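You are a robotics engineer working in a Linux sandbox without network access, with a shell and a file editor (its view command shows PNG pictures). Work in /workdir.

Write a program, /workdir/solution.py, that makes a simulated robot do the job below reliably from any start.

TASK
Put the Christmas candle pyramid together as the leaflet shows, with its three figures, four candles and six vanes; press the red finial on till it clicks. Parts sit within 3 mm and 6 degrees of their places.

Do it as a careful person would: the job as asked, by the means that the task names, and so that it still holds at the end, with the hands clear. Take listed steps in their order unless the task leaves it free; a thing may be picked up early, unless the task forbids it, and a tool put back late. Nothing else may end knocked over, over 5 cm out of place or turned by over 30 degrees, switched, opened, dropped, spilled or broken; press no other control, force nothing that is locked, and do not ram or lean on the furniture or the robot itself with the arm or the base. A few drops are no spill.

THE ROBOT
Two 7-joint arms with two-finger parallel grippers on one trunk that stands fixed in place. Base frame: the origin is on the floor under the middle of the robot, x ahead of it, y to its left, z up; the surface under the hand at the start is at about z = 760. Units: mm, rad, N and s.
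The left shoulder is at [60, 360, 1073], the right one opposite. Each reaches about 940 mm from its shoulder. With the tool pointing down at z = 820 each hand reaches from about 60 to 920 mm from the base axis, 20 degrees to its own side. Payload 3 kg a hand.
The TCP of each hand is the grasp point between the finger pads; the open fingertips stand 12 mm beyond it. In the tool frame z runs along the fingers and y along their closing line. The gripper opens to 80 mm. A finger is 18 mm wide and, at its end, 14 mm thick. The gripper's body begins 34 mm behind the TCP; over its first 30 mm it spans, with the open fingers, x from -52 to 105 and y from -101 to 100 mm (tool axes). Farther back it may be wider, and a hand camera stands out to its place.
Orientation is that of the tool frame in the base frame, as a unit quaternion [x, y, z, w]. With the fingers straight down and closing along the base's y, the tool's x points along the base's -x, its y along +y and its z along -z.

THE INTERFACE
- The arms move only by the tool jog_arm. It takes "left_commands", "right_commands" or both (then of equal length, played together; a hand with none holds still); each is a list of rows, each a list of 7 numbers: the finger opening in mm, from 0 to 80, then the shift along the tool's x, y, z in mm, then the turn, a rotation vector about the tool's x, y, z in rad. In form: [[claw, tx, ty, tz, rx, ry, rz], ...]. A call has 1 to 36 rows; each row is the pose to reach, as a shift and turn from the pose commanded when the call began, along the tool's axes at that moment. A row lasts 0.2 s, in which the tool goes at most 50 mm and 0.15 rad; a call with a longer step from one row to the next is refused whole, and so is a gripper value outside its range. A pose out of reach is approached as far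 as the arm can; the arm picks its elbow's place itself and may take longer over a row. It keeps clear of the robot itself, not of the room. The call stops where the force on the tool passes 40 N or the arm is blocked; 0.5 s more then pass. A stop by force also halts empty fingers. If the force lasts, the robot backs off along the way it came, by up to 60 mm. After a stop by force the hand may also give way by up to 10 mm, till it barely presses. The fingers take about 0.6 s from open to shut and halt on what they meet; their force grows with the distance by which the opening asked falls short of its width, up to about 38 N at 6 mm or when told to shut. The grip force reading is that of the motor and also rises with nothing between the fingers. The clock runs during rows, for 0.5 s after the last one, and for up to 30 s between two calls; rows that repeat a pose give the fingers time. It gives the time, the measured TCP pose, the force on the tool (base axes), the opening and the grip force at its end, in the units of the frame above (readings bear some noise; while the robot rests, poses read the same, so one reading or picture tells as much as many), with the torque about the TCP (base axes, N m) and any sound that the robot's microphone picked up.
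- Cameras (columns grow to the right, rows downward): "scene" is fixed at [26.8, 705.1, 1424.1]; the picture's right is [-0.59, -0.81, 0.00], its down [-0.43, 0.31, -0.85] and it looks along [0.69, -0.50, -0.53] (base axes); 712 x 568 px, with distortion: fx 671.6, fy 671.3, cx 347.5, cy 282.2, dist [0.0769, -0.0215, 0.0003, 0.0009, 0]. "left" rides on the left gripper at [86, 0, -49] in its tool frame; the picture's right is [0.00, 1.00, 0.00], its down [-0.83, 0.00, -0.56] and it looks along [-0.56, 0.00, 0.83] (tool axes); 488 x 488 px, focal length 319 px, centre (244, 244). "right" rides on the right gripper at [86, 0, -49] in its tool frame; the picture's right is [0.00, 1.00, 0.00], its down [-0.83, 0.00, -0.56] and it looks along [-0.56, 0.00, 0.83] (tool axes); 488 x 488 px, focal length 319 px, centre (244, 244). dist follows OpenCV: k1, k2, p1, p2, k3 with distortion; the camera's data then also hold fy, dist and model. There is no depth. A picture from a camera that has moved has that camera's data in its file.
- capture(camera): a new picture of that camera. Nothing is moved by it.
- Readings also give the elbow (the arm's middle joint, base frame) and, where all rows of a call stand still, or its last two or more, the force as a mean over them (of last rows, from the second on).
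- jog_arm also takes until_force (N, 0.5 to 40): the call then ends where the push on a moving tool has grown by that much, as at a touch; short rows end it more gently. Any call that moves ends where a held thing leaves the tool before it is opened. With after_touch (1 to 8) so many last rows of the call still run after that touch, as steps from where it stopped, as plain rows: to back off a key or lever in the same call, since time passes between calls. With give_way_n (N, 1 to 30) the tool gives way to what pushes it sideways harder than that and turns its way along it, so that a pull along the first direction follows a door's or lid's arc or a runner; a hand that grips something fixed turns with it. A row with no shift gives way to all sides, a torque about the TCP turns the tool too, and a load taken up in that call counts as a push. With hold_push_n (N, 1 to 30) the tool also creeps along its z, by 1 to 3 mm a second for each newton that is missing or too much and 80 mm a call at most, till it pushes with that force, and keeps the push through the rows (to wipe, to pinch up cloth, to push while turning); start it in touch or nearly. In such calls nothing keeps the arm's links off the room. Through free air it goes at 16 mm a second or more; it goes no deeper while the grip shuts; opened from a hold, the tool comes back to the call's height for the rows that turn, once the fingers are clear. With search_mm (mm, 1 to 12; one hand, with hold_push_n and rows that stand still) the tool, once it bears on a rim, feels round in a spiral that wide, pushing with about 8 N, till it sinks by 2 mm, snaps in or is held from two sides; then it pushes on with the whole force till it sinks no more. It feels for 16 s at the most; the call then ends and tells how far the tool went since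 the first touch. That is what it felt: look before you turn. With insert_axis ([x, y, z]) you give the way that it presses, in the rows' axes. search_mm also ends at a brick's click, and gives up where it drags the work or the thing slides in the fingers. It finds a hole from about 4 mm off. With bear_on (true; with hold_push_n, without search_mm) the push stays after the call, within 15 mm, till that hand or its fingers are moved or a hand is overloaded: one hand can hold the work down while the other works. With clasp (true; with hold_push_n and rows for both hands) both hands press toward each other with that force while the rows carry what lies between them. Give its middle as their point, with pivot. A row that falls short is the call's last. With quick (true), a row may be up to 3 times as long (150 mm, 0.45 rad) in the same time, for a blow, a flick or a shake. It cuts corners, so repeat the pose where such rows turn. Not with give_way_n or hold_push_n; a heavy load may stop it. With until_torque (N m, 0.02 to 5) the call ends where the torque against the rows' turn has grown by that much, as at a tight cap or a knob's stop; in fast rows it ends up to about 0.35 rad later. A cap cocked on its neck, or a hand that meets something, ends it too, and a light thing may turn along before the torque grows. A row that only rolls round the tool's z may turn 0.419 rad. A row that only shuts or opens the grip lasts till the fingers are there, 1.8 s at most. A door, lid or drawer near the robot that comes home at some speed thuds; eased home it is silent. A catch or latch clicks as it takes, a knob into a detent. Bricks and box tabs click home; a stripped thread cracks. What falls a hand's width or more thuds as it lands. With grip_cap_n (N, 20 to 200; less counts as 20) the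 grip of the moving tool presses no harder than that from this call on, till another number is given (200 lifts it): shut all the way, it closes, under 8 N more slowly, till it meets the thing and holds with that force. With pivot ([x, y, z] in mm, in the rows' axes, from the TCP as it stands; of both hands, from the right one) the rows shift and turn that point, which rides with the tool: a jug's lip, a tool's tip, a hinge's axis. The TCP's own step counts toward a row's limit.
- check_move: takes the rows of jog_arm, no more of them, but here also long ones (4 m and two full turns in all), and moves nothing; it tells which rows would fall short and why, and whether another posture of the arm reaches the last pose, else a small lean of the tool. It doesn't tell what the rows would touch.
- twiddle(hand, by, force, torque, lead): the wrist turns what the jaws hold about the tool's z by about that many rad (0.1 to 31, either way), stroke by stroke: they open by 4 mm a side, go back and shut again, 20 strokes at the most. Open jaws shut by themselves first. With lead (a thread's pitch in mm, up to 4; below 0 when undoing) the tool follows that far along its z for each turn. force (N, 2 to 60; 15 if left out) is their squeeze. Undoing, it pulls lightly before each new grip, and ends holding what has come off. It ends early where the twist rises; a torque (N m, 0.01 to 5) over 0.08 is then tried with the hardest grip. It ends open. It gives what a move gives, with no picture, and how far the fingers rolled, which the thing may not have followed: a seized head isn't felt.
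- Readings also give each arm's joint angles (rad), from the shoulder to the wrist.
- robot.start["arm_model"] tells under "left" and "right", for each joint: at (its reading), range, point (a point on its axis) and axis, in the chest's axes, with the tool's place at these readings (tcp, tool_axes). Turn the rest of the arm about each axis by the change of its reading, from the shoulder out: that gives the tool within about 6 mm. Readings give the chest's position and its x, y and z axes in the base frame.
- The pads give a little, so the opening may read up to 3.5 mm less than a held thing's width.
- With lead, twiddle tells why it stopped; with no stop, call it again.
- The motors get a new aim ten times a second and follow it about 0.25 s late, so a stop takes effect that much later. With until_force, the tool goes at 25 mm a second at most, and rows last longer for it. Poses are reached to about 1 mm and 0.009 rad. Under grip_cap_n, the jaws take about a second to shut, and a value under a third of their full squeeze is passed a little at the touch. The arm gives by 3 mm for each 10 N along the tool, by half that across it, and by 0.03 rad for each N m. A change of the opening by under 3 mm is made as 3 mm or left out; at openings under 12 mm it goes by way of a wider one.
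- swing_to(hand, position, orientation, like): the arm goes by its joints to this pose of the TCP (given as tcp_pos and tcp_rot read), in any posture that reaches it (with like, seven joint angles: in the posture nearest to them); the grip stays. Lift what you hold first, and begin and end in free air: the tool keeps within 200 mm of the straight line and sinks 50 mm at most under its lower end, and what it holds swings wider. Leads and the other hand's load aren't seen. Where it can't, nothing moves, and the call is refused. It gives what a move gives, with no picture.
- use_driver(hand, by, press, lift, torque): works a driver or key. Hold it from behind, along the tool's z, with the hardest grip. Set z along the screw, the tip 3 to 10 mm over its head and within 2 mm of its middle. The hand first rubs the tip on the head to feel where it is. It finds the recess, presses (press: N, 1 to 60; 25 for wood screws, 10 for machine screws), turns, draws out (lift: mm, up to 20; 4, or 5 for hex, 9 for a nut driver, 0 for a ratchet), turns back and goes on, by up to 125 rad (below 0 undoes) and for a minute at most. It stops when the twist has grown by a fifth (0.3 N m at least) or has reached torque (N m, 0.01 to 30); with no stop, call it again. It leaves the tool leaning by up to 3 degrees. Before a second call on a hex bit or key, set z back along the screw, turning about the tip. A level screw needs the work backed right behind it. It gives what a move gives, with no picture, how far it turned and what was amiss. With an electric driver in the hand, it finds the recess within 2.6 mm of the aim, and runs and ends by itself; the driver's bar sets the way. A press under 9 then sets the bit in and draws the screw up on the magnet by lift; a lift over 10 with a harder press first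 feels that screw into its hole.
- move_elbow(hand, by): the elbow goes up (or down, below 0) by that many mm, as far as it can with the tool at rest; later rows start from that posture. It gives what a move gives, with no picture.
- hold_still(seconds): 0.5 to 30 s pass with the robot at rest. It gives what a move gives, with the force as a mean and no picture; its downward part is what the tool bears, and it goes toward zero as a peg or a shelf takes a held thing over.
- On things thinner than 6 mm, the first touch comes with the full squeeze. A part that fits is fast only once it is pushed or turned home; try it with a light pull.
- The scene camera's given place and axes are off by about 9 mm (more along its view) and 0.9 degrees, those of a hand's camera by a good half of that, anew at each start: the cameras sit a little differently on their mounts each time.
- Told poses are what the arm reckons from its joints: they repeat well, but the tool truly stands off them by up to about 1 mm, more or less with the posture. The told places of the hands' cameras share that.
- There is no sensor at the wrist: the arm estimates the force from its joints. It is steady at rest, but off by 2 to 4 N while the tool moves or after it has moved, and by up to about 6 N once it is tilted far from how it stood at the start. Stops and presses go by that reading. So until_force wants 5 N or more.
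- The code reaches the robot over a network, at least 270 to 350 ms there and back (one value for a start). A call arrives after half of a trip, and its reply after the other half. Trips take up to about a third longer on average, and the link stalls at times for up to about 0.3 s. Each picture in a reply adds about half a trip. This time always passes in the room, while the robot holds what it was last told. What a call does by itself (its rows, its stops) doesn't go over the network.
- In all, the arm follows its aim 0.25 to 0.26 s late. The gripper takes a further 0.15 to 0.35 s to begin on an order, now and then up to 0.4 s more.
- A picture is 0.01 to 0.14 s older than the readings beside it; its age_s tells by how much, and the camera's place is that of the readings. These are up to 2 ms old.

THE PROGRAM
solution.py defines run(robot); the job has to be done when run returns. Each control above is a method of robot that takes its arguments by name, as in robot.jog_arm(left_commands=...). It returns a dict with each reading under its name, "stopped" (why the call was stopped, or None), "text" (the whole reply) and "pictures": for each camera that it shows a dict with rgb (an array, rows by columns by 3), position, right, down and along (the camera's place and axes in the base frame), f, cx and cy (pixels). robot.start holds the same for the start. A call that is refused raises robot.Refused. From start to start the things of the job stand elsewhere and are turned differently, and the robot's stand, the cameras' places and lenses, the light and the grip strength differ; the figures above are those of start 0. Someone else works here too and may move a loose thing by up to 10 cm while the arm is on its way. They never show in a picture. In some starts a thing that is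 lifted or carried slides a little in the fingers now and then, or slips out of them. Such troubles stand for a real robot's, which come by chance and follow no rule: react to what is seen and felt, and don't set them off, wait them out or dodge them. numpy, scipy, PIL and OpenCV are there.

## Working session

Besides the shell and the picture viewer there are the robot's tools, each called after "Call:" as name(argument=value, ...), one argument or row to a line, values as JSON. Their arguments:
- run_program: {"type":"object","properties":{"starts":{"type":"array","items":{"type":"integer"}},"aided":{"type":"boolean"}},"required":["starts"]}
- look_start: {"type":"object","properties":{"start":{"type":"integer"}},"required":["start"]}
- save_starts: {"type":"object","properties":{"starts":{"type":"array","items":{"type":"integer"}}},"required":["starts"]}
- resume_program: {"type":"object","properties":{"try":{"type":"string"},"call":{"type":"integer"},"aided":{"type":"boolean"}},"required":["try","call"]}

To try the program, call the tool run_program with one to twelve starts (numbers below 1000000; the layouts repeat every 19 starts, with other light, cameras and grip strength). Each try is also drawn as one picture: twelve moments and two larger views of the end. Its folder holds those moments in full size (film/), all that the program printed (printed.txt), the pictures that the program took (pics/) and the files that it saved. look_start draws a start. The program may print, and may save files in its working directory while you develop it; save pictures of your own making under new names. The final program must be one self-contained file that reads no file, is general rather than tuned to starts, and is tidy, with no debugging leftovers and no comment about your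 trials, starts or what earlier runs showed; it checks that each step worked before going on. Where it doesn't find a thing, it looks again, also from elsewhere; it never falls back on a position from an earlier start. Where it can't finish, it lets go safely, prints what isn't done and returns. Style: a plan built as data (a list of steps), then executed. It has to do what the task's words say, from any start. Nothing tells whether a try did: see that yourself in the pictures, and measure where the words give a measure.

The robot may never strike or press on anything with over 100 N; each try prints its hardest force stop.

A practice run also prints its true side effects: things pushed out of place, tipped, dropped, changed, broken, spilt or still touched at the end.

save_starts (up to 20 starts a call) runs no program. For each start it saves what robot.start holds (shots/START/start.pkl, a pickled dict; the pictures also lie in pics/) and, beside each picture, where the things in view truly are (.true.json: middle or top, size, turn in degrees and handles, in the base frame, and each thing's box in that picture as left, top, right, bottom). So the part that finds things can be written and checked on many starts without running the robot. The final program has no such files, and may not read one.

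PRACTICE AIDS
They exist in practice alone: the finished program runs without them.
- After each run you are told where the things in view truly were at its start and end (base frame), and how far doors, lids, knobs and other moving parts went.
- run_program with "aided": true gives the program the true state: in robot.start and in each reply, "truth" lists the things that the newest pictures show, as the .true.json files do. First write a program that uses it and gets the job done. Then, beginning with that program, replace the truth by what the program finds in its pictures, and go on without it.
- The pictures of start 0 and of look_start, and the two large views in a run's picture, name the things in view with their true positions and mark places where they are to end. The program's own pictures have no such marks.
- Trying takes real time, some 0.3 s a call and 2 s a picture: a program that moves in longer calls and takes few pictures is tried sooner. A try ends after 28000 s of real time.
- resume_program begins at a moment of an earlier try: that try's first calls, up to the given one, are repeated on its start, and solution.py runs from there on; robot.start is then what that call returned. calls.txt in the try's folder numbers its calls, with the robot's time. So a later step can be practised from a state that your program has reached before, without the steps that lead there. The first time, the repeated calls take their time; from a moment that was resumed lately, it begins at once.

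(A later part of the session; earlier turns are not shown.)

```bash
cd /workdir; cat src/h_plan.py
```

```text
# ---------------------------------------------------------------- choosing arms and grips

HAND_OVER = 4.0
HOVER = 3.5
MEETING_SPOTS = list(itertools.product((590, 640), (-180, -60, 60, 180, 300), (880, 990)))


def openings(grip):
    return [min(80.0, max(13.0, grip.span + spare)) for spare in (16, 10, 6)]


def crowding(gap):
    return 2.5 / (gap + 0.8) if gap > 0 else np.inf


def shunning(thing, tools):
    """The cost of tool poses that are like those at which something has gone wrong with the thing."""
    cost = np.zeros(tools.shape[:-2])
    for miss in thing.misses:
        alike = np.abs(np.einsum('...ij,ij->...j', tools[..., :3, :3], miss.tool[:3, :3]))[..., 1:].min(-1) > 0.93
        cost += 3 * (alike & (np.linalg.norm(tools[..., :3, 3] - miss.tool[:3, 3], axis=-1) < 12))
    return cost


class Hold:
    """An arm's grip on a thing at some pose, and how the hand gets there and away.

    The open hand passes the gate. With the thing it passes the pose straight above, and the outlet."""

    def __init__(self, arm, thing, grip, pose, tool, joints):
        self.arm, self.thing, self.grip, self.pose, self.tool, self.joints = arm, thing, grip, pose, tool, joints
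        self.opening = self.gate = self.above = self.outlet = None

    def find_opening(self, space):
        """Finds how wide the fingers may open here; gives the cost."""
        if space.hand_gap(self.tool, openings(self.grip)[-1], True, 1) < 0 or space.arm_gap(self.arm.side, self.joints) < 3:
            return np.inf
        space = Space(space.bodies + [(self.thing.shape, self.pose)])
        cost, self.opening = min((crowding(space.hand_gap(self.tool, opening, reach=10)) + 0.35 * k, opening)
                                 for k, opening in enumerate(openings(self.grip)))
        return cost

    def find_gate(self, space):
        """Finds the way for the open hand, if there is one."""
        space = Space(space.bodies + [(self.thing.shape, self.pose)])
        self.gate = way_out(space, self.arm.side, self.tool, self.joints, self.opening, least=40)
        return self.gate

    def find_outlet(self, space, rise=None):
        """Finds the way for the hand with the thing in it, which first rises so far or else till it is free."""
        load = apply(inv(self.grip.settled), self.thing.shape.skin(4))
        if space.gap(apply(self.tool, load), reach=0) < space.gap(apply(self.pose, self.thing.shape.skin(4)), reach=0) - 6:
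            return None
        for height in np.arange(3, 60, 3) if rise is None else np.linspace(0, rise, 6)[1:]:
            self.above = shift(0, 0, height) @ self.tool
            if space.hand_gap(self.above, self.grip.width, reach=3) < 0:
                return None
            if rise is None and space.gap(apply(self.above, load), reach=5) > 2:
                break
        self.outlet = way_out(space, self.arm.side, self.above, self.joints, self.grip.width, load)
        return self.outlet

    def bodies(self):
        """The room that the arm needs for all this."""
        stations = [(self.tool, self.joints), self.gate] + [self.outlet] * bool(self.outlet)
        return [body for tool, joints in stations for body in arm_bodies(self.arm.side, joints, tool, self.opening)]


class Holds:
    """An arm's grips on a thing at any of some poses. A cost is only a lower bound until that hold is checked."""

    def __init__(self, bodies, arm, thing, poses, grips, rise=None, penalties=0.0, spins=None):
        self.space, self.arm, self.thing, self.grips, self.rise, self.checked = Space(bodies), arm, thing, grips, rise, {}
        finer = (0, 2.5, 5, 7.5) if thing.kind.round and len(grips) == 1 else (0,)
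        spins = spins or [spin @ turn('z', angle) for spin in thing.kind.spins for angle in finer]
        self.poses = np.array([pose @ spin for pose in poses for spin in spins])
        self.tools = self.poses @ np.array([grip.pose for grip in grips])[:, None]
        tools = self.tools.reshape(-1, 4, 4)
        likely = (within_reach(arm.side, tools) & self.space.screen(tools, 0, 2)).reshape(len(grips), -1)
        self.joints, self.costs = np.zeros((*likely.shape, 7)), np.full(likely.shape, np.inf)
        self.joints[likely], self.costs[likely] = postures(arm.side, self.tools[likely], samples=48)
        self.costs = (0.5 * self.costs + np.repeat(np.broadcast_to(penalties, len(poses)), len(spins))
                      + np.array([[grip.cost / 2 + sum(miss.grip is grip for miss in thing.misses)] for grip in grips])
                      + shunning(thing, self.tools))
        if rise:
            self.costs += np.maximum(np.degrees(np.arccos(np.clip(-self.tools[..., 2, 2], -1, 1))) - thing.kind.lean, 0) / 4

    def best(self, g):
        """The best hold with a grip, or None if checking has changed the costs."""
        k = self.costs[g].argmin()
        hold = self.checked.get((g, k))
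        if hold is None:
            hold = self.checked[g, k] = Hold(self.arm, self.thing, self.grips[g], self.poses[k], self.tools[g, k],
                                             self.joints[g, k])
            self.costs[g, k] += hold.find_opening(self.space)
            return None
        if not hold.outlet and not (hold.find_gate(self.space) and hold.find_outlet(self.space, self.rise)):
            self.costs[g, k] = np.inf
            return None
        return hold


class InHand:
    """A hold that an arm already has."""

    def __init__(self, arm, thing, grip):
        self.arm, self.thing, self.grips, self.costs = arm, thing, [grip], np.zeros((1, 1))

    def best(self, _):
        return self


@functools.lru_cache(maxsize=None)
def offerings(side):
    """Tool poses over the table at which an arm can easily offer a thing, with their joint angles and costs."""
    tools = np.array([shift(*spot) @ turn('z', azimuth) @ turn('y', slope) @ turn('z', roll) for spot in MEETING_SPOTS
                      for azimuth in range(0, 360, 20) for slope in range(70, 171, 20) for roll in range(0, 360, 30)])
    tools = tools[(tools[:, 2, :3] @ KNUCKLES.T).min(1) + tools[:, 2, 3] > TABLE + 70]
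    joints, costs = postures(side, tools, samples=24)
    costs = 0.5 * costs + (tools[:, 2, 3] - 880) / 200 + (640 - tools[:, 0, 3]) / 120
    best = np.argsort(costs)[:6000:3]
    return tools[best], joints[best], costs[best]


class Meetings:
    """The ways to pass a thing from one of some grips to any grip of the other hand; costs are as with Holds."""

    def __init__(self, bodies, source, taker):
        self.bodies, self.source, self.taker, self.thing = bodies, source, taker, source.thing
        self.costs = np.full((len(source.grips), len(self.thing.kind.grips)), HAND_OVER)
        self.screened, self.checked = {}, {}

    def best(self, a, b):
        """The giver's hold and the taker's, or None if checking has changed the costs."""
        if (a, b) in self.checked:
            return self.checked[a, b]
        kind, given = self.thing.kind, self.source.grips[a]
        spins = np.array(kind.spins[::3 if kind.round else 1])
        if a not in self.screened:
            tools = inv(given.settled) @ spins @ np.array([grip.pose for grip in kind.grips])[:, None]
            probes = np.array([np.vstack([KNUCKLES] + [(x, y, z) for x in (-8, 8) for z in (10, -5, -25) for y in
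                                                       np.multiply((-1, 1), grip.width / 2 + 8)]) for grip in kind.grips])
            points = np.einsum('gsij,gpj->gspi', tools[..., :3, :3], probes) + tools[..., None, :3, 3]
            gaps = hand_shape(round(given.width + 4)).gap(points.reshape(-1, 3), 12).reshape(points.shape[:3]).min(2)
            self.screened[a] = np.where(gaps > 2, np.minimum(gaps, 12) - tools[..., 2, 2], -np.inf)
            self.costs[a, gaps.max(1) <= 2] = np.inf
            return None
        cost, self.checked[a, b] = min(
            (self.meet(given, kind.grips[b], spins[k]) for k in np.argsort(-self.screened[a][b])[:2]
             if self.screened[a][b, k] > 0), key=lambda found: found[0])
        self.costs[a, b] += cost
        return None

    def meet(self, given, taken, spin):
        """The cost of passing between two grips, and the two holds."""
        giver, relative = self.source.arm, inv(given.settled) @ spin @ taken.pose
        if Space([(hand_shape(round(given.width)), np.eye(4))]).hand_gap(relative, openings(taken)[-1], reach=5) < 0.5:
            return np.inf, None
        tools, joints, costs = offerings(giver.side)
        others, efforts = postures(self.taker.side, tools @ relative, samples=24)
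        costs = costs + shunning(self.thing, tools)
        space, load, tries = Space(self.bodies), apply(inv(given.settled), self.thing.shape.skin(6)), 0
        for k in np.argsort(costs + 0.5 * efforts)[:150]:
            if efforts[k] == np.inf or tries == 3:
                break
            if (space.lets_pass(giver.side, joints[k], given.width, load)
                    and space.lets_pass(self.taker.side, others[k], taken.width)):
                pose, tries = tools[k] @ inv(given.settled), tries + 1
                give = Hold(giver, self.thing, given, pose, tools[k], joints[k])
                take = Hold(self.taker, self.thing, taken, pose @ spin, tools[k] @ relative, others[k])
                spaces = [Space(self.bodies + arm_bodies(hold.arm.side, hold.joints, hold.tool, hold.grip.width))
                          for hold in (take, give)]
                cost = give.find_opening(spaces[0]) + take.find_opening(spaces[1])
                if cost < np.inf and give.find_gate(spaces[0]) and take.find_gate(spaces[1]):
                    return cost / 2 + max(0.0, costs[k] + 0.5 * efforts[k] - 2) / 2, (give, take)
        return np.inf, None


def buried(bench, thing):
    """Does another loose part lie over the thing?"""
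    others = [(other.shape, other.pose) for other in bench.things if other is not thing and other.kind.grips]
    points = apply(thing.pose, thing.shape.skin(4))
    gaps = [Space(others).gap(points + height * UP, reach=3) for height in (0, 4, 8, 14, 22, 32)]
    return min(gaps) < min(gaps[0], 0) - 0.5


PAD_ZONE = np.array([(-8.85, 8.85), (-5.1, 12.0)])


def slants(thing, count):
    """Random tool poses from above, each with some point of the thing between its pads."""
    tools = np.tile(np.eye(4), (count, 1, 1))
    angles = RANDOM.uniform((0, 115, -35), (360, 245, 35), (count, 3))
    tools[:, :3, :3] = Rotation.from_euler('ZYX', angles, degrees=True).as_matrix()
    tools[:, :3, 3] = (RANDOM.choice(apply(thing.pose, thing.shape.skin(1.5)), count)
                       - np.einsum('nij,nj->ni', tools[:, :3, :3], RANDOM.uniform((-5, 0, 0), (5, 0, 10), (count, 3))))
    return tools


def rough_grips(thing, tools):
    """The grips that these tool poses give: where the pads meet opposite spots, or a thin plate that they square up."""
    poses, skin = inv(thing.pose) @ tools, thing.shape.skin(1.5)
    points = ((skin - poses[:, None, :3, 3]) @ poses[:, :3, :3]).astype(np.float32)
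    across, y = points[..., ::2], points[..., 1]
    depth = np.minimum(across - PAD_ZONE[:, 0], PAD_ZONE[:, 1] - across).min(2)
    high, low = np.where(depth > 0, y, -99).max(1), np.where(depth > 0, y, 99).min(1)
    span, y = high - low, y - (high + low)[:, None] / 2

    def mean(values, chosen):
        return np.einsum('np,npk->nk', chosen / np.maximum(chosen.sum(1, keepdims=True), 1), values)

    touching = [(depth > 0) & (side * y > span[:, None] / 2 - 0.7) for side in (1, -1)]
    slope = np.linalg.norm(mean(across, touching[0]) - mean(across, touching[1]), axis=1) / np.maximum(span, 1)
    firm = np.min([np.where(spots, depth, 0).max(1) for spots in touching], axis=0)
    centre = mean(points, depth > 0)
    spread = (points - centre[:, None]) * (depth > 0)[..., None]
    sizes, axes = np.linalg.eigh(spread.transpose(0, 2, 1) @ spread / np.maximum((depth > 0).sum(1), 1)[:, None, None])
    normals = axes[:, :, 0] * np.sign(axes[:, 1:2, 0])
    skew = np.degrees(np.arccos(np.minimum(normals[:, 1], 1)))
    fouled = ((np.abs(across[..., 0]) < 11) & (across[..., 1] < -5.1) & (np.abs(y) > span[:, None] / 2 + 4)).any(1)
    thin, grips = (sizes[:, 0] < 1.1) & (sizes[:, 1] > 5) & (skew < 42), []
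    for k in np.flatnonzero(~fouled & (span < 68) & (thin | (slope < 0.4) & (firm > 2.5) & (span > 5))):
        pose, lever = poses[k] @ shift(0, (high[k] + low[k]) / 2), np.linalg.norm(poses[k, :3, 3] - thing.shape.middle)
        if thin[k]:
            square = from_vector(np.r_[centre[k], unit(np.cross((0, 1, 0), normals[k])) * np.radians(skew[k])])
            grips.append(Grip(pose, 1.9, 3 * (skew[k] / 40) ** 2 + 20 / sizes[k, 1], span[k],
                              poses[k] @ square @ shift(-centre[k, 0], 0, -centre[k, 2])))
        else:
            grips.append(Grip(pose, span[k], 2 + 12 * slope[k] + 10 / firm[k] + lever / 40))
    return grips


def socketed(bench, thing):
    """Does the thing stand in a hole, where a skew grip would jam it?"""
    return Space(bench.bodies([thing])).gap(apply(thing.pose, thing.shape.skin(4)), reach=0) < -3


def best_holds(sources, limit):
    """The holds of some sources that cost less than the limit, the cheapest first and each unlike those before."""
    while sources:
        source = min(sources, key=lambda source: source.costs.min())
        if source.costs.min() > limit:
            return
        hold = source.best(source.costs.min(1).argmin())
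        if hold:
            yield hold
            source.costs[(np.einsum('gkij,ij->gkj', source.tools[..., :3, :3], hold.tool[:3, :3]).min(-1) > 0.94)
                         & (np.linalg.norm(source.tools[..., :3, 3] - hold.tool[:3, 3], axis=-1) < 12)] = np.inf


def pickings(bench, things, count):
    """Each arm's holds on each of the things: with their usual grips, or with the best from so many random tool poses."""
    for thing, arm in itertools.product(things, bench.arms):
        holds = functools.partial(Holds, bench.bodies([thing]), arm, thing, [thing.pose], penalties=6 * buried(bench, thing))
        if not count:
            yield holds(thing.kind.grips)
        elif not socketed(bench, thing):
            tools = slants(thing, count)
            tools = tools[within_reach(arm.side, tools)]
            tools = tools[Space(bench.bodies([thing])).screen(tools, 14, 1)][:12000]
            grips = [grip for k in range(0, len(tools), 200) for grip in rough_grips(thing, tools[k:k + 200])]
            found = list(itertools.islice(best_holds([holds(grips, spins=[np.eye(4)])], 20), 8)) if grips else []
            if found:
                yield holds([hold.grip for hold in found], spins=[np.eye(4)])


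def choose_any(bench, things):
    """The best hold for just picking one of the things up; the harder that is, the more grips are tried."""
    return next((hold for count, limit in ((0, 6), (40000, 10), (0, 30), (400000, 30))
                 for hold in best_holds(list(pickings(bench, things, count)), limit)), None)


def search(ways, limit=30.0):
    """The cheapest of some ways, each as sources, meetings (or None) and targets; it checks as little as it can.

    Gives its cost and the holds for picking the thing up, for handing it over (or None) and for putting it in."""

    def cheapest(source, meetings, target):
        first, last = source.costs.min(1), target.costs.min(1)
        if meetings is None:
            return (first + last).min(), (first + last).argmin(), (first + last).argmin()
        totals = first[:, None] + meetings.costs + last
        return totals.min(), *np.unravel_index(totals.argmin(), totals.shape)

    queue = [(0.0, k) for k in range(len(ways))] + [(limit, -1)]
    while queue[0][0] < limit and sum(len(meetings.checked) for _, meetings, _ in ways if meetings) < 250:
        k = heapq.heappop(queue)[1]
        (source, meetings, target), (cost, a, b) = ways[k], cheapest(*ways[k])
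        if cost <= queue[0][0]:
            pick = source.best(a)
            put = pick and (isinstance(target, Relay) or target.best(b))
            passing = put and meetings and meetings.best(a, b)
            if put and (not meetings or passing and target.best(b)):
                return cost, pick, passing, target.best(b)
        heapq.heappush(queue, (cost, k))
    return None


def present_hold(thing):
    return InHand(thing.parent, thing, Grip(inv(thing.pose) @ thing.parent.pose, thing.parent.width + 1))


def choose(bench, things, seats, rise, penalties=0.0, count=0):
    """The best way to bring one of the things to one of the seats, straight down from so high.

    Given a count, it is picked up with one of so many random grips, and then passed on once or twice."""
    bodies, held = bench.bodies(things if len(things) == 1 else ()), things[0].parent in bench.arms
    sources = [present_hold(things[0])] if held else list(pickings(bench, things, count))
    places = {arm: Holds(bodies, arm, things[0], seats, sources[0].grips if arm is things[0].parent else things[0].kind.grips,
                         rise, penalties) for arm in bench.arms}
    relays = {arm: Relay(bodies, arm, places[bench.other(arm)]) for arm in bench.arms}
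    ways = []
    for source in sources:
        taker = bench.other(source.arm)
        meetings = Meetings(bodies, source, taker)
        ways += [(source, meetings, relays[taker]) if count else (source, None, places[source.arm]),
                 (source, meetings, places[taker])]
    return search(ways)


class Relay:
    """The grips of an arm from which the other one can take a thing back and put it in; costs are as with Holds."""

    def __init__(self, bodies, arm, places):
        self.bodies, self.arm, self.places, self.checked = bodies, arm, places, {}
        self.costs = np.array([[grip.cost / 2 + 2 * HAND_OVER] for grip in places.grips])

    def best(self, g):
        if g not in self.checked:
            source = InHand(self.arm, self.places.thing, self.places.grips[g])
            self.checked[g] = search([(source, Meetings(self.bodies, source, self.places.arm), self.places)], 14.0)
            self.costs[g] += 0 if self.checked[g] else np.inf
        return self.checked[g]


def choose_relay(bench, thing, seats, rise):
    """A way to give a held thing to the other hand so that this one can take it back with a better grip."""
    source, bodies, other = present_hold(thing), bench.bodies(), bench.other(thing.parent)
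    places = Holds(bodies, source.arm, thing, seats, thing.kind.grips, rise)
    return search([(source, Meetings(bodies, source, other), Relay(bodies, other, places))])


def choose_crank(bench, host, degrees):
    """The best hold on a thing in the host for turning that by so much, and the holds along the way."""
    riders = [thing for thing in bench.things if thing.parent is host]
    fixed = bench.bodies(riders + [host])
    sources = [Holds(bench.bodies([rider]), arm, rider, [rider.pose], rider.kind.grips)
               for rider in riders for arm in bench.arms if not arm.held]
    moves = [host.pose @ turn('z', angle) @ inv(host.pose) for angle in np.linspace(0, degrees, int(abs(degrees) / 6) + 2)]
    while True:
        source = min(sources, key=lambda source: source.costs.min())
        if source.costs.min() > 12:
            raise Trouble(f'there is no way to turn the {host.kind.name}')
        g, k = np.unravel_index(source.costs.argmin(), source.costs.shape)
        arc = [source.best(g)]
        if not arc[0]:
            continue
        source.costs[g, k], (hold,) = np.inf, arc
        for move in moves[1:]:
            (joints,), (cost,) = postures(hold.arm.side, move @ hold.tool, arc[-1].joints)
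            if (cost > 6 or np.abs(joints - arc[-1].joints).max() > 0.35
                    or Space(fixed).hand_gap(move @ hold.tool, hold.opening, reach=3) < 1):
                break
            arc.append(Hold(hold.arm, hold.thing, hold.grip, move @ hold.pose, move @ hold.tool, joints))
        else:
            space = Space(fixed + [(thing.shape, moves[-1] @ thing.pose) for thing in riders + [host] if thing is not hold.thing])
            if arc[-1].find_opening(space) < np.inf and arc[-1].find_gate(space):
                return hold, arc


def free_spots(bench, thing, lay):
    """Poses in which a thing could lie so on the table or a mat, well clear of all else, the handiest first."""
    mats, middle = bench.all_of(MAT), bench.all_of(BASE)[0].middle
    others = Space([(other.shape, other.pose) for other in bench.things if other is not thing and other.kind is not MAT])
    yaws, found = [0] if thing.kind.round and lay[2, 2] > 0.99 else range(0, 360, 45), []
    for x, y, yaw in itertools.product((600, 640, 680), range(-420, 421, 60), yaws):
        pose = shift(x, middle[1] + y, TABLE) @ turn('z', yaw) @ shift(*-apply(lay, thing.shape.middle)[:2]) @ lay
        points = apply(pose, thing.shape.skin(12))
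        over = np.min([mat.shape.gap(apply(inv(mat.pose), points * (1, 1, 0) + (0, 0, TABLE + 5))) for mat in mats], axis=0)
        if (over.max() < -4 or over.min() > 8) and points[:, 0].min() > NEAR + 25:
            pose = shift(0, 0, 10 * (over.max() < 0)) @ pose
            room = others.gap(apply(pose, thing.shape.skin(12)), reach=70)
            if room > 25:
                found.append((abs(middle[1] + y) / 300 - room / 40, len(found), pose))
    return [pose for _, _, pose in sorted(found)]


@contextlib.contextmanager
def supposing(thing, parent, pose):
    """Lets a thing be somewhere else while a plan is tried out."""
    before = dict(vars(thing))
    thing.put(parent, pose)
    try:
        yield
    finally:
        vars(thing).update(before)


def ways_down(bench, thing):
    """Ways to set a held thing down, each unlike those before."""
    for lay in thing.kind.lays:
        spots = free_spots(bench, thing, lay)
        for _ in range(8):
            way = spots and choose(bench, [thing], spots[:60], HOVER, np.arange(len(spots[:60])) / 30)
            if not way:
                spots = spots[60:]
                continue
            yield way
            down = way[3].pose
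            spots = [spot for spot in spots if distance(spot, down) > 130
                     or apart(thing.kind, shift(*down[:3, 3] - spot[:3, 3]) @ spot, down) > 5]


def choose_detour(bench, thing, seats, rise):
    """A way to set a held thing down so that it can then be taken to one of the seats."""
    for way in ways_down(bench, thing):
        with supposing(thing, None, way[3].pose):
            if choose(bench, [thing], seats, rise):
                return way
    return None
```

```bash
cd /workdir; cat src/i_work.py
```

```text
# ---------------------------------------------------------------- picking up, handing over and putting in

IN_HAND = (1.5, 0.3, 1.5, 1.5, 3, 1.5)
SEATED = (0.5, 0.5, 0.5, 0.5, 0.5, 3)
GLIMPSED = 0.42
BACKLASH = 1.3


def agreement(pictures, things):
    """The share of the things' edges that the pictures bear out; inner edges that don't show count for little."""
    found, sought = 0.0, 10.0
    for picture, shape, chain in sightings_of(pictures, things):
        _, pixels, normals = visible_edges(picture, shape, chain)
        if len(pixels):
            offset, clear = edge_offsets(picture, pixels, normals, 1.5)
            matched = clear * np.exp(-(offset / 1.1) ** 2)
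            inner = picture.sample([pixels + 4 * normals, pixels - 4 * normals], outline_mask(picture, [(shape, chain)])).all(0)
            found, sought = found + matched.sum(), sought + np.where(inner, 0.3 + 0.7 * matched, 1).sum()
    return found / sought


def sightings_of(pictures, things):
    return [(picture, shape, chain) for picture in pictures for shape, chain in picture.covers
            if any(chain[-1] is thing.rest for thing in things)]


def refit(pictures, things, arms=(), loosely=1.0, reach=3):
    """Corrects the poses of the things, and of the arms, by the pictures.

    Tells how well the first thing agrees with them, along with those of the others that sit on it."""
    free = [thing.play.trust(np.multiply(thing.slack, loosely if thing is things[0] else 1)) for thing in things]
    free += [arm.chain[0].trust((0.6, 0.1)) for arm in arms]
    fit(sightings_of(pictures, things), [each for each in (10, 8, 6, 4, 3, 2, 1.5, 1.5) if each <= reach])
    for guess in free:
        guess.trust(None)
    return agreement(pictures, [thing for thing in things if things[0] in (thing, thing.parent)])


def track(pictures, things, arms=(), nudges=()):
    """Refits the first of the things, which may have moved a little, e.g. by one of the nudges; else it is lost."""
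    guesses, same = [thing.play for thing in things] + [arm.chain[0] for arm in arms], np.eye(4)
    before, start, results = [guess.pose for guess in guesses], things[0].pose, []
    for loosely, reach, nudge in [(1, 3, same), (1, 6, same), (3, 10, same)] + [(2, 10, nudge) for nudge in nudges]:
        for guess, pose in zip(guesses, [before[0] @ nudge] + before[1:]):
            guess.pose = pose
        share = refit(pictures, things, arms, loosely, reach)
        share -= min(0.05, apart(things[0].kind, start, things[0].pose) / 200)
        results.append((share, [guess.pose for guess in guesses]))
        if len(results) > 1 and max(result[0] for result in results) > 0.7:
            break
    share, poses = max(results, key=lambda result: result[0])
    for guess, pose in zip(guesses, poses if share > things[0].plainness else before):
        guess.pose = pose
    if share <= things[0].plainness:
        raise Lost(things[0])


SLIDES = [shift(x, 0, z) @ turn('y', angle) for x, z, angle in (
    (6, 0, 0), (-6, 0, 0), (0, 0, 12), (0, 0, -12), (0, 6, 0), (0, -6, 0), (0, 12, 0), (0, 0, 25), (0, 0, -25))]
TWISTS = [turn('z', angle) for angle in (8, -8, 16, -16, 25, -25)]


@contextlib.contextmanager
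def trying(*holds):
    """If something goes wrong with these holds, others are preferred from then on."""
    try:
        yield
    except Trouble:
        holds[0].thing.misses += holds
        raise


def make_room(bench, hold):
    """Parks the other arm if it is in the way of a hold."""
    other = bench.other(hold.arm)
    if not Space(hold.bodies()).lets_pass(other.side, other.joints, other.width, bench.load(other)):
        bench.park(other)


def close_in(bench, hold, offset, helpers=()):
    """Brings the open hand from the gate round the thing, steering by pictures, and shuts it."""
    arm, thing, grip = hold.arm, hold.thing, hold.grip
    if arm.opening > hold.opening + 8:
        bench.clear_off(arm)
        arm.go(opening=hold.opening)
    bench.travel(arm, *hold.gate)
    pictures, away = [bench.look(helper) for helper in helpers], unit(hold.gate[0][:3, 3] - hold.tool[:3, 3])
    for back in (22, 0):
        pictures.append(bench.look(arm))
        track(pictures, [thing], [arm] if helpers else [])
        tool = thing.pose @ offset
        if distance(tool, hold.tool) > 7 or angle_between(tool, hold.tool) > 10:
            arm.line((hold.gate[0], 10))
            raise Trouble(f'the {thing.kind.name} lies otherwise than planned for')
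        arm.go((shift(*back * away) @ tool, 9 if back else 5), opening=hold.opening, **{} if back else {'until_force': 10})
    short = distance(arm.pose, tool)
    if short < 4:
        arm.go(opening=0.0)
    if short >= 4 or not max(0.7, grip.width - 4.5) < arm.width < grip.span + 3:
        width = arm.width
        let_go(hold)
        raise Trouble(f'the fingers stopped {short:.0f} mm short and {width:.0f} mm wide at the {thing.kind.name}')
    arm.held = thing
    thing.put(arm, arm.pose @ inv(grip.settled), arm.pose, IN_HAND)


def check_hold(bench, arm, nudges=()):
    track([bench.look(arm)], [arm.held], nudges=list(nudges) + SLIDES)


def pick(bench, hold):
    arm = hold.arm
    make_room(bench, hold)
    close_in(bench, hold, inv(hold.thing.pose) @ hold.tool)
    arm.line((shift(*hold.above[:3, 3] - hold.tool[:3, 3]) @ arm.pose, 4), (hold.outlet[0], 12))
    check_hold(bench, arm, [inv(hold.grip.pose) @ hold.grip.settled])


def let_go(hold):
    """Opens the hand and draws it back to the gate."""
    arm, away = hold.arm, hold.gate[0][:3, 3] - hold.tool[:3, 3]
    arm.held = None
    arm.line((shift(*12 * unit(away)) @ arm.pose, 5), (shift(*away) @ arm.pose, 12), opening=hold.opening)


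def hand_over(bench, give, take):
    offset = inv(give.pose) @ take.tool
    make_room(bench, give)
    bench.travel(give.arm, give.tool, give.joints)
    close_in(bench, take, offset, [give.arm])
    let_go(give)
    check_hold(bench, take.arm)


def misfit(thing, seat):
    """How far a thing is from a seat, in mm and degrees, and the spin of it that fits best."""
    spin = min(thing.kind.spins, key=lambda spin: angle_between(thing.pose, seat @ spin))
    if thing.kind.round:
        spin = spin @ turn('z', yaw_of(inv(seat @ spin) @ thing.pose))
    return distance(thing.pose, seat @ spin), angle_between(thing.pose, seat @ spin), spin


def seat_in(thing, host, seat, exactly=False):
    """From now on the thing rides on its host."""
    thing.put(host, seat if exactly else thing.pose @ inv(misfit(thing, seat)[2]), seat, SEATED)


def push_till_click(arm):
    """Pushes straight down, harder and harder, but no farther than a snap goes."""
    start = arm.pose
    for depth in (9, 13, 18, 24, 32):
        if arm.clicked or arm.go((shift(0, 0, -depth) @ start, 1.0), yields=50, until_force=30) or distance(start, arm.pose) > 6:
            break
    arm.go((arm.pose, 3), yields=50)


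def press_home(arm):
    """Presses the held finial on; if it slides in the fingers instead, they take it by its cone. Tells whether it clicked."""
    finial, pose = arm.held, arm.held.pose
    push_till_click(arm)
    if not arm.clicked:
        arm.held = None
        arm.go((pose_of(arm.pose[:3, :3], apply(pose, (0, 0, 34))), 3), opening=arm.width + 7)
        arm.go(opening=0.0)
        finial.put(arm, pose, arm.pose, IN_HAND)
        push_till_click(arm)
        arm.held = finial
    return arm.clicked


def place(bench, hold, step, host):
    """Lines the held thing up over its seat while the other camera watches, lowers it in and lets go."""
    arm, thing, watcher, (base,) = hold.arm, hold.thing, bench.other(hold.arm), bench.all_of(BASE)
    goal, lags = inv(host.pose) @ hold.pose, []
    seat = min(step.seats, key=lambda seat: np.linalg.norm(apply(seat, thing.shape.middle) - apply(goal, thing.shape.middle)))
    mouth = apply(host.pose @ seat, (0, 0, step.mouth))
    beside = [other for other in bench.things if other is not host and other.parent and other.parent not in bench.arms
              and (other.kind in step.guides or other.shape.gap(apply(inv(other.pose), [mouth]))[0] < 15)]

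    def pose_at(height, guide=None):
        pose = host.pose @ shift(0, 0, height) @ goal
        if guide:
            axis = bench.all_of(guide)[0].pose
            pose[:3, 3] = apply(axis, (0, 0, (pose[2, 3] - axis[2, 3]) / axis[2, 2]))
        return pose

    def tool_at(height, guide=None):
        return pose_at(height, guide) @ inv(thing.pose) @ arm.pose

    def measure():
        pictures = [bench.look(arm), bench.look(watcher)]
        track(pictures, [thing, host] + beside, bench.arms, SLIDES)
        return pictures

    def line_up(height, guide, lead):
        for _ in range(5):
            arm.line(*lead, (shift(1, 1, 4) @ tool_at(height, guide), 5), (tool_at(height + 1.5, guide), 2),
                     (tool_at(height, guide), 2), until_force=10)
            measure()
            lags.append(to_vector(inv(arm.told) @ arm.aim))
            arm.lag, lead = arm.told @ from_vector(np.mean(lags, axis=0)) @ inv(arm.told), []
            entry = apply(inv(goal) @ seat, (0, 0, step.mouth - step.depth - HOVER))
            off = apply(thing.pose, entry) - apply(pose_at(height, guide), entry)
            if np.linalg.norm(off[:2]) < step.within and abs(off[2]) < 1 and misfit(thing, host.pose @ seat)[1] < 0.8:
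                return

    make_room(bench, hold)
    bench.travel(arm, *hold.outlet)
    skin = apply(shift(0, 0, step.depth + HOVER) @ hold.pose, thing.shape.skin(12))
    points = np.vstack([square_round(mouth, 8), square_round(mouth, 4), skin[np.linspace(0, len(skin) - 1, 8).astype(int)]])
    bench.watch(watcher, points, 150, [hold.tool @ CAMERA], hold.bodies(), [thing, host], 30)
    if agreement(measure(), [base]) < GLIMPSED and host is base:
        raise Lost(base)
    for guide, height in step.guides.items():
        line_up(height + HOVER, guide, [(tool_at(step.rise, guide), 9)])
        arm.go((tool_at(height - 6, guide), 1.5), until_force=7)
    lead, arm.clicked = [], False
    for _ in range(step.tries):
        line_up(step.depth + HOVER, None, lead)
        arm.go((tool_at(max(step.depth - 3, 0)), 1.5), (tool_at(min(step.depth, 3) / 2), 4), (tool_at(-1.0), 1.2),
               until_force=7)
        measure()
        gap = misfit(thing, host.pose @ seat)[0]
        if gap <= step.short + step.snap and (not step.snap or press_home(arm)):
            break
        lead = [(shift(0, 0, step.depth + HOVER - gap) @ arm.pose, 3)]
    else:
        arm.line(*lead, (tool_at(step.rise + 3), 4), (hold.outlet[0], 12))
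        raise Trouble(f'the {thing.kind.name} stopped {gap:.1f} mm short')
    seat_in(thing, host, host.pose @ seat, bool(step.snap))
    let_go(hold)
    measure()


def put_down(bench, hold):
    """Lays the held thing on the table."""
    arm, thing = hold.arm, hold.thing
    make_room(bench, hold)
    bench.travel(arm, *hold.outlet)
    check_hold(bench, arm)
    tool = hold.pose @ inv(thing.pose) @ arm.pose
    arm.line((shift(0, 0, HOVER + 2) @ tool, 8))
    arm.go((shift(0, 0, -1) @ tool, 1.2), until_force=6)
    thing.put(None, thing.pose)
    let_go(hold)
    track([bench.look(arm)], [thing])


def riders_of(bench, host):
    return [thing for thing in bench.things if thing.parent is host]


def turn_by(bench, host, degrees):
    """Turns the turntable or the hub about the spindle, by a thing that sits in it."""
    degrees += BACKLASH * np.sign(degrees)
    hold, arc = choose_crank(bench, host, degrees)
    arm, rider = hold.arm, hold.thing
    seated = (host, rider.play, rider.rest, rider.slack)
    with trying(hold):
        make_room(bench, hold)
        make_room(bench, arc[-1])
        close_in(bench, hold, inv(rider.pose) @ hold.tool)
        rider.parent, rider.play, rider.rest, rider.slack = seated
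        arm.held, start, tool = None, host.pose, arm.pose
        arm.go(*[(start @ turn('z', angle) @ inv(start) @ tool, 6) for angle in np.linspace(0, degrees, len(arc))[1:]],
               until_force=12)
        host.put(host.parent, start @ turn('z', yaw_of(arm.pose @ inv(tool))), start, host.slack)
        let_go(arc[-1])
        track([bench.look(arm)], [host] + riders_of(bench, host), [arm], TWISTS)
```

```bash
cd /workdir; cat src/j_job.py
```

```text
# ---------------------------------------------------------------- the job

class Put:
    """Parts of some kind go straight down into the seats of their host, so deep.

    A part has to be lined up within so many mm; mouth is the height over the seat at which it is watched.
    It may end so many mm short and degrees askew, and needs a firm push over the last mm of its snap.
    Before that it may have to pass over guides, each at some height, from as high as rise."""

    def __init__(self, kind, host, seats, depth, within, mouth=None, askew=4.5, snap=0.0, guides=None, rise=None):
        self.kind, self.host, self.seats, self.depth, self.within = kind, host, seats, depth, within
        self.mouth, self.guides, self.rise = mouth or depth + 3, guides or {}, rise or depth + HOVER
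        self.askew, self.snap, self.short, self.tries = askew, snap, 2.3, 3
        self.proud = self.short + depth / 50
        self.name, self.needed, self.patience = f'put a {kind.name} on the {host.name}', True, 6 + 2 * len(seats)

    def occupants(self, bench):
        """Each seat in the base frame, and the part that is in it or None."""
        host = bench.all_of(self.host)[0]
        return [(seat, next((thing for thing in riders_of(bench, host) if thing.kind is self.kind and
                             np.linalg.norm(apply(seat, thing.shape.middle) - thing.middle) < 19), None))
                for seat in host.pose @ np.array(self.seats)]

    def free_seats(self, bench):
        return [seat for seat, thing in self.occupants(bench) if not thing]

    def loose(self, bench):
        return [thing for thing in bench.all_of(self.kind) if not thing.parent]

    def fits(self, thing, seat):
        """A part can't sink into its seat or shift much there, so what counts most is whether it stands proud."""
        gap, angle, spin = misfit(thing, seat)
        proud = thing.middle[2] - apply(seat @ spin, thing.shape.middle)[2]
        return proud <= self.proud and gap <= 5 and angle <= self.askew

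    def check(self, bench):
        """A part that seems to sit badly is looked at again; it counts as loose while it does."""
        host = bench.all_of(self.host)[0]
        for k, (seat, thing) in enumerate([] if self.snap else self.occupants(bench)):
            if thing and not self.fits(thing, seat):
                track(look_closer(bench, thing.middle, 30, 170, 3, [thing]), [thing, host])
                seat = host.pose @ self.seats[k]
                if not self.fits(thing, seat):
                    thing.put(None, thing.pose)
                    raise Trouble('the {} sits {:.1f} mm and {:.0f} degrees off'.format(thing.kind.name, *misfit(thing, seat)))
            for other in [] if thing else self.loose(bench):
                if self.fits(other, seat):
                    seat_in(other, host, seat)

    def choose(self, bench, things, count=0):
        """The best way to a free seat; those that are easy to reach are saved for the awkward parts that come last."""
        seats, middle = self.free_seats(bench), bench.all_of(BASE)[0].middle
        ease = [1.5 + 1.5 * unit((seat[:3, 3] - middle)[:2]) @ (-0.77, 0.64) for seat in seats]
        return choose(bench, things, seats, self.rise, np.subtract(ease, min(ease)), count)

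    def turn_host(self, bench, things):
        """Turns the hub if that brings a free seat to where it can be reached; tells whether it did."""
        host = bench.all_of(self.host)[0]
        for degrees in (60, -60, 120, -120, 180) if self.host is HUB and riders_of(bench, host) else ():
            with supposing(host, host.parent, host.pose @ turn('z', degrees)):
                way = self.choose(bench, things)
            if way:
                turn_by(bench, host, np.clip(degrees, -60, 60))
                return True
        return False

    def fetch(self, bench):
        """Picks up a part; one that sits badly in a seat comes first."""
        things, seats = self.loose(bench), self.free_seats(bench)
        things = [thing for thing in things if any(distance(thing.pose, seat) < 20 for seat in seats)] or things
        way = self.choose(bench, things)
        if way or not self.turn_host(bench, things):
            way = way or self.kind is VANE and self.choose(bench, things, 30000)
            hold = way[1] if way else choose_any(bench, things)
            if not hold:
                search_for(bench, RANDOM.choice(things))
                raise Trouble(f'the {self.kind.name} could not be picked up as it seemed to lie')
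            with trying(hold):
                pick(bench, hold)

    def deliver(self, bench, thing):
        """Puts the held part in, or else passes it on or lays it down for a better grip."""
        way, seats = self.choose(bench, [thing]), self.free_seats(bench)
        if way and not way[2]:
            with trying(way[3]):
                return place(bench, way[3], self, bench.all_of(self.host)[0])
        for detour in (choose_relay, choose_detour) if self.kind is VANE else (choose_detour, choose_relay):
            way = way or detour(bench, thing, seats, self.rise)
        if way:
            with trying(*way[2] or way[3:]):
                hand_over(bench, *way[2]) if way[2] else put_down(bench, way[3])
        elif not self.turn_host(bench, [thing]):
            set_down(bench, thing.parent)
            raise Lost(thing, 'had to be put down, as there was no way on with this grip')

    def advance(self, bench):
        """Does the next thing toward this step; tells whether it is done."""
        self.check(bench)
        if not self.free_seats(bench):
            return True
        held = [arm.held for arm in bench.arms if arm.held]
        self.deliver(bench, held[0]) if held else self.fetch(bench)
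        return False


class Turn:
    """The turntable or the hub is turned to stand as the leaflet shows it."""

    def __init__(self, kind):
        self.kind, self.name, self.needed, self.patience = kind, f'turn the {kind.name} as drawn', False, 2

    def advance(self, bench):
        host, base = bench.all_of(self.kind)[0], bench.all_of(BASE)[0]
        degrees = min((yaw_of(inv(host.pose @ spin) @ base.pose) for spin in self.kind.spins), key=abs)
        if abs(degrees) > 2.5:
            turn_by(bench, host, np.clip(degrees, -60, 60))
        return abs(degrees) <= 2.5


class LookOver:
    """The whole pyramid is looked at from both sides, so that the later steps can put right what has shifted."""

    name, needed, patience = 'look the pyramid over', False, 1

    def advance(self, bench):
        pictures = []
        for arm in bench.arms:
            bench.park(bench.other(arm))
            for height, elevation in ((50, 20), (190, 45)):
                points = square_round(bench.all_of(BASE)[0].middle + height * UP, 60)
                bench.watch(arm, points, 280, [picture.pose for picture in pictures], but=bench.things, elevation=elevation)
                pictures.append(bench.look(arm))
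        for host in bench.all_of(TURNTABLE) + bench.all_of(HUB):
            with contextlib.suppress(Lost):
                track(pictures, [host] + riders_of(bench, host), nudges=TWISTS)
        for thing in list(bench.things):
            if thing.parent and thing.kind in (SPRUCE, BEAR, CANDLE, VANE):
                try:
                    track(pictures, [thing])
                except Lost:
                    find_again(bench, thing)
        return True


FIGURE_SEATS = [recess @ shift(0, 0, -6) @ turn('z', 90) for recess in RECESSES]
PUT_SPRUCES = [Put(SPRUCE, TURNTABLE, [seat], depth=6, within=0.3) for seat in FIGURE_SEATS[1:]]
PUT_BEAR = Put(BEAR, TURNTABLE, FIGURE_SEATS[:1], depth=6, within=0.3, askew=5)
PUT_CANDLES = [Put(CANDLE, BASE, [CUPS[k] @ shift(0, 0, 0.8)], depth=13.2, within=0.6) for k in (0, 3, 2, 1)]
PUT_VANES = Put(VANE, HUB, SLOTS, depth=14.7, within=0.5, mouth=3, askew=7.5)
PLAN = [
    Put(TURNTABLE, BASE, [shift(0, 0, 22) @ turn('z', 120)], depth=0, within=0.5),
    Put(SPINDLE, BASE, [shift(0, 0, 6)], depth=46, within=0.9),
    *PUT_SPRUCES,
    Turn(TURNTABLE),
    PUT_BEAR,
    *[Put(PILLAR, BASE, [seat @ shift(0, 0, -11)], depth=11, within=0.6) for seat in PILLAR_HOLES],
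    Put(BEAM, BASE, [shift(0, 0, 148)], depth=11, within=0.3, guides={SPINDLE: 30}, rise=70),
    *PUT_CANDLES,
    Put(HUB, SPINDLE, [shift(0, 0, 172.4)], depth=35.6, within=0.45),
    PUT_VANES,
    Put(FINIAL, SPINDLE, [shift(0, 0, 199)], depth=9, within=0.35, snap=2),
    LookOver(),
    *PUT_SPRUCES, PUT_BEAR, *PUT_CANDLES, PUT_VANES,
    Turn(HUB),
    Turn(TURNTABLE),
]


def set_down(bench, arm):
    """Lays down what a hand holds: as planned if there is a way, and else as it hangs, till it touches."""
    thing = arm.held
    for way in itertools.islice(ways_down(bench, thing), 4):
        if not way[2]:
            with contextlib.suppress(Trouble):
                return put_down(bench, way[3])
    if arm.held:
        bench.clear_off(arm)
        hangs = [turn('z', yaw) @ pose for pose in (pose_of(arm.pose[:3, :3], (0, 0, 0)), DOWN) for yaw in (0, 45, -45, 90, -90)]
        tools = np.array([shift(*spot[:2, 3], TABLE + 130) @ hang for spot in free_spots(bench, thing, thing.kind.lays[0])[:40]
                          for hang in hangs if hang[2, 2] < -0.7]).reshape(-1, 4, 4)
        space, load, others = bench.space(arm), bench.load(arm), Space(bench.bodies()[1:])
        joints, costs = postures(arm.side, tools)
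        for k in np.argsort(costs + np.arange(len(costs)) / 40)[:150]:
            if (costs[k] < np.inf and space.lets_pass(arm.side, joints[k], arm.width, load)
                    and others.hand_gap(shift(0, 0, -100) @ tools[k], arm.width + 25, True) > 0
                    and route(space, arm.side, arm.joints, joints[k], arm.width, load, MARGIN - 6)):
                bench.travel(arm, tools[k], joints[k])
                break
        above = arm.pose
        arm.go((shift(0, 0, TABLE + 5 - above[2, 3]) @ above, 4), until_force=6)
        arm.held = None
        thing.put(None, thing.pose)
        arm.go((above, 10), opening=min(80.0, arm.width + 25))


def find_in_hand(bench, arm):
    """Looks from all sides at a thing that has moved in the fingers; tells whether it was made out."""
    bench.clear_off(arm)
    swings = [turn('y', angle) @ slide for angle in (0, 50, -50, 90, -90) for slide in SLIDES[:2] + SLIDES[4:6]]
    with contextlib.suppress(Trouble):
        pictures = bench.look_round(bench.other(arm), square_round(arm.pose[:3, 3], 25), 170, 2, [arm.held], 20)
        track(pictures + [bench.look(arm)], [arm.held], bench.arms, SLIDES + swings)
        return True
    return False


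def search_for(bench, thing):
    """Searches all round the place where a thing was last seen, with the hands high enough to pass over it."""
    middle, slack, place_in_list = thing.middle, thing.slack if thing.kind is BASE else LOOSE, bench.things.index(thing)
    thing.put(None, thing.pose)
    bench.things.remove(thing)
    try:
        for arm in bench.arms:
            with contextlib.suppress(Trouble):
                bench.clear_off(arm) if arm.held else bench.park(arm)
        bench.fixed.append(STREWN)
        pictures = look_closer(bench, np.r_[middle[:2], TABLE + 20], 100, 280, 3)
        (found,) = seek(bench, pictures, thing.kind, 1, middle[:2] - 140, middle[:2] + 140, thing.kind is not BASE)
        bench.things.remove(found)
        thing.put(None, found.pose, slack=slack)
    finally:
        bench.things.insert(place_in_list, thing)
        bench.fixed = [shape for shape in bench.fixed if shape is not STREWN]
        colour_maps.cache_clear()


def find_again(bench, thing):
    """Looks for a thing in the hand that held it, else where it was last seen, and else all round that place."""
    arm = thing.parent if thing.parent in bench.arms else None
    if arm and arm.width > 0.7:
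        if find_in_hand(bench, arm):
            return
        set_down(bench, arm)
    elif arm:
        arm.held = None
    else:
        before = thing.pose
        with contextlib.suppress(Lost):
            track(look_closer(bench, thing.middle, thing.shape.radius, max(170, 2 * thing.shape.radius), but=[thing]), [thing])
            thing.plainness *= 0.85 if apart(thing.kind, before, thing.pose) < 4 else 1
            return
    search_for(bench, thing)


def carry_out(bench, step):
    """Works at a step till it is done; what is lost on the way is searched for."""
    troubles, lost = 0, None
    for _ in range(12 * step.patience):
        try:
            if lost:
                find_again(bench, lost)
            lost = None
            if step.advance(bench):
                return
        except Trouble as trouble:
            print(f'{step.name}: {trouble}')
            troubles += 4 if lost else 1
            lost = trouble.thing if isinstance(trouble, Lost) else lost
            if troubles > step.patience:
                break
    raise Trouble(f'it could not {step.name}')


def stand_back(bench):
    for arm in bench.arms:
        with contextlib.suppress(Trouble):
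            if arm.held:
                set_down(bench, arm)
        with contextlib.suppress(Trouble):
            bench.park(arm)


def run(robot):
    bench, undone = Bench(robot), list(PLAN)
    try:
        survey(bench)
        for step in PLAN:
            with contextlib.suppress(*[] if step.needed else [Trouble]):
                carry_out(bench, step)
                undone.remove(step)
    except Trouble as trouble:
        print(f'Giving up: {trouble}')
    stand_back(bench)
    print('Not done: ' + '; '.join(step.name for step in undone) if undone else 'The pyramid is put together.')
```

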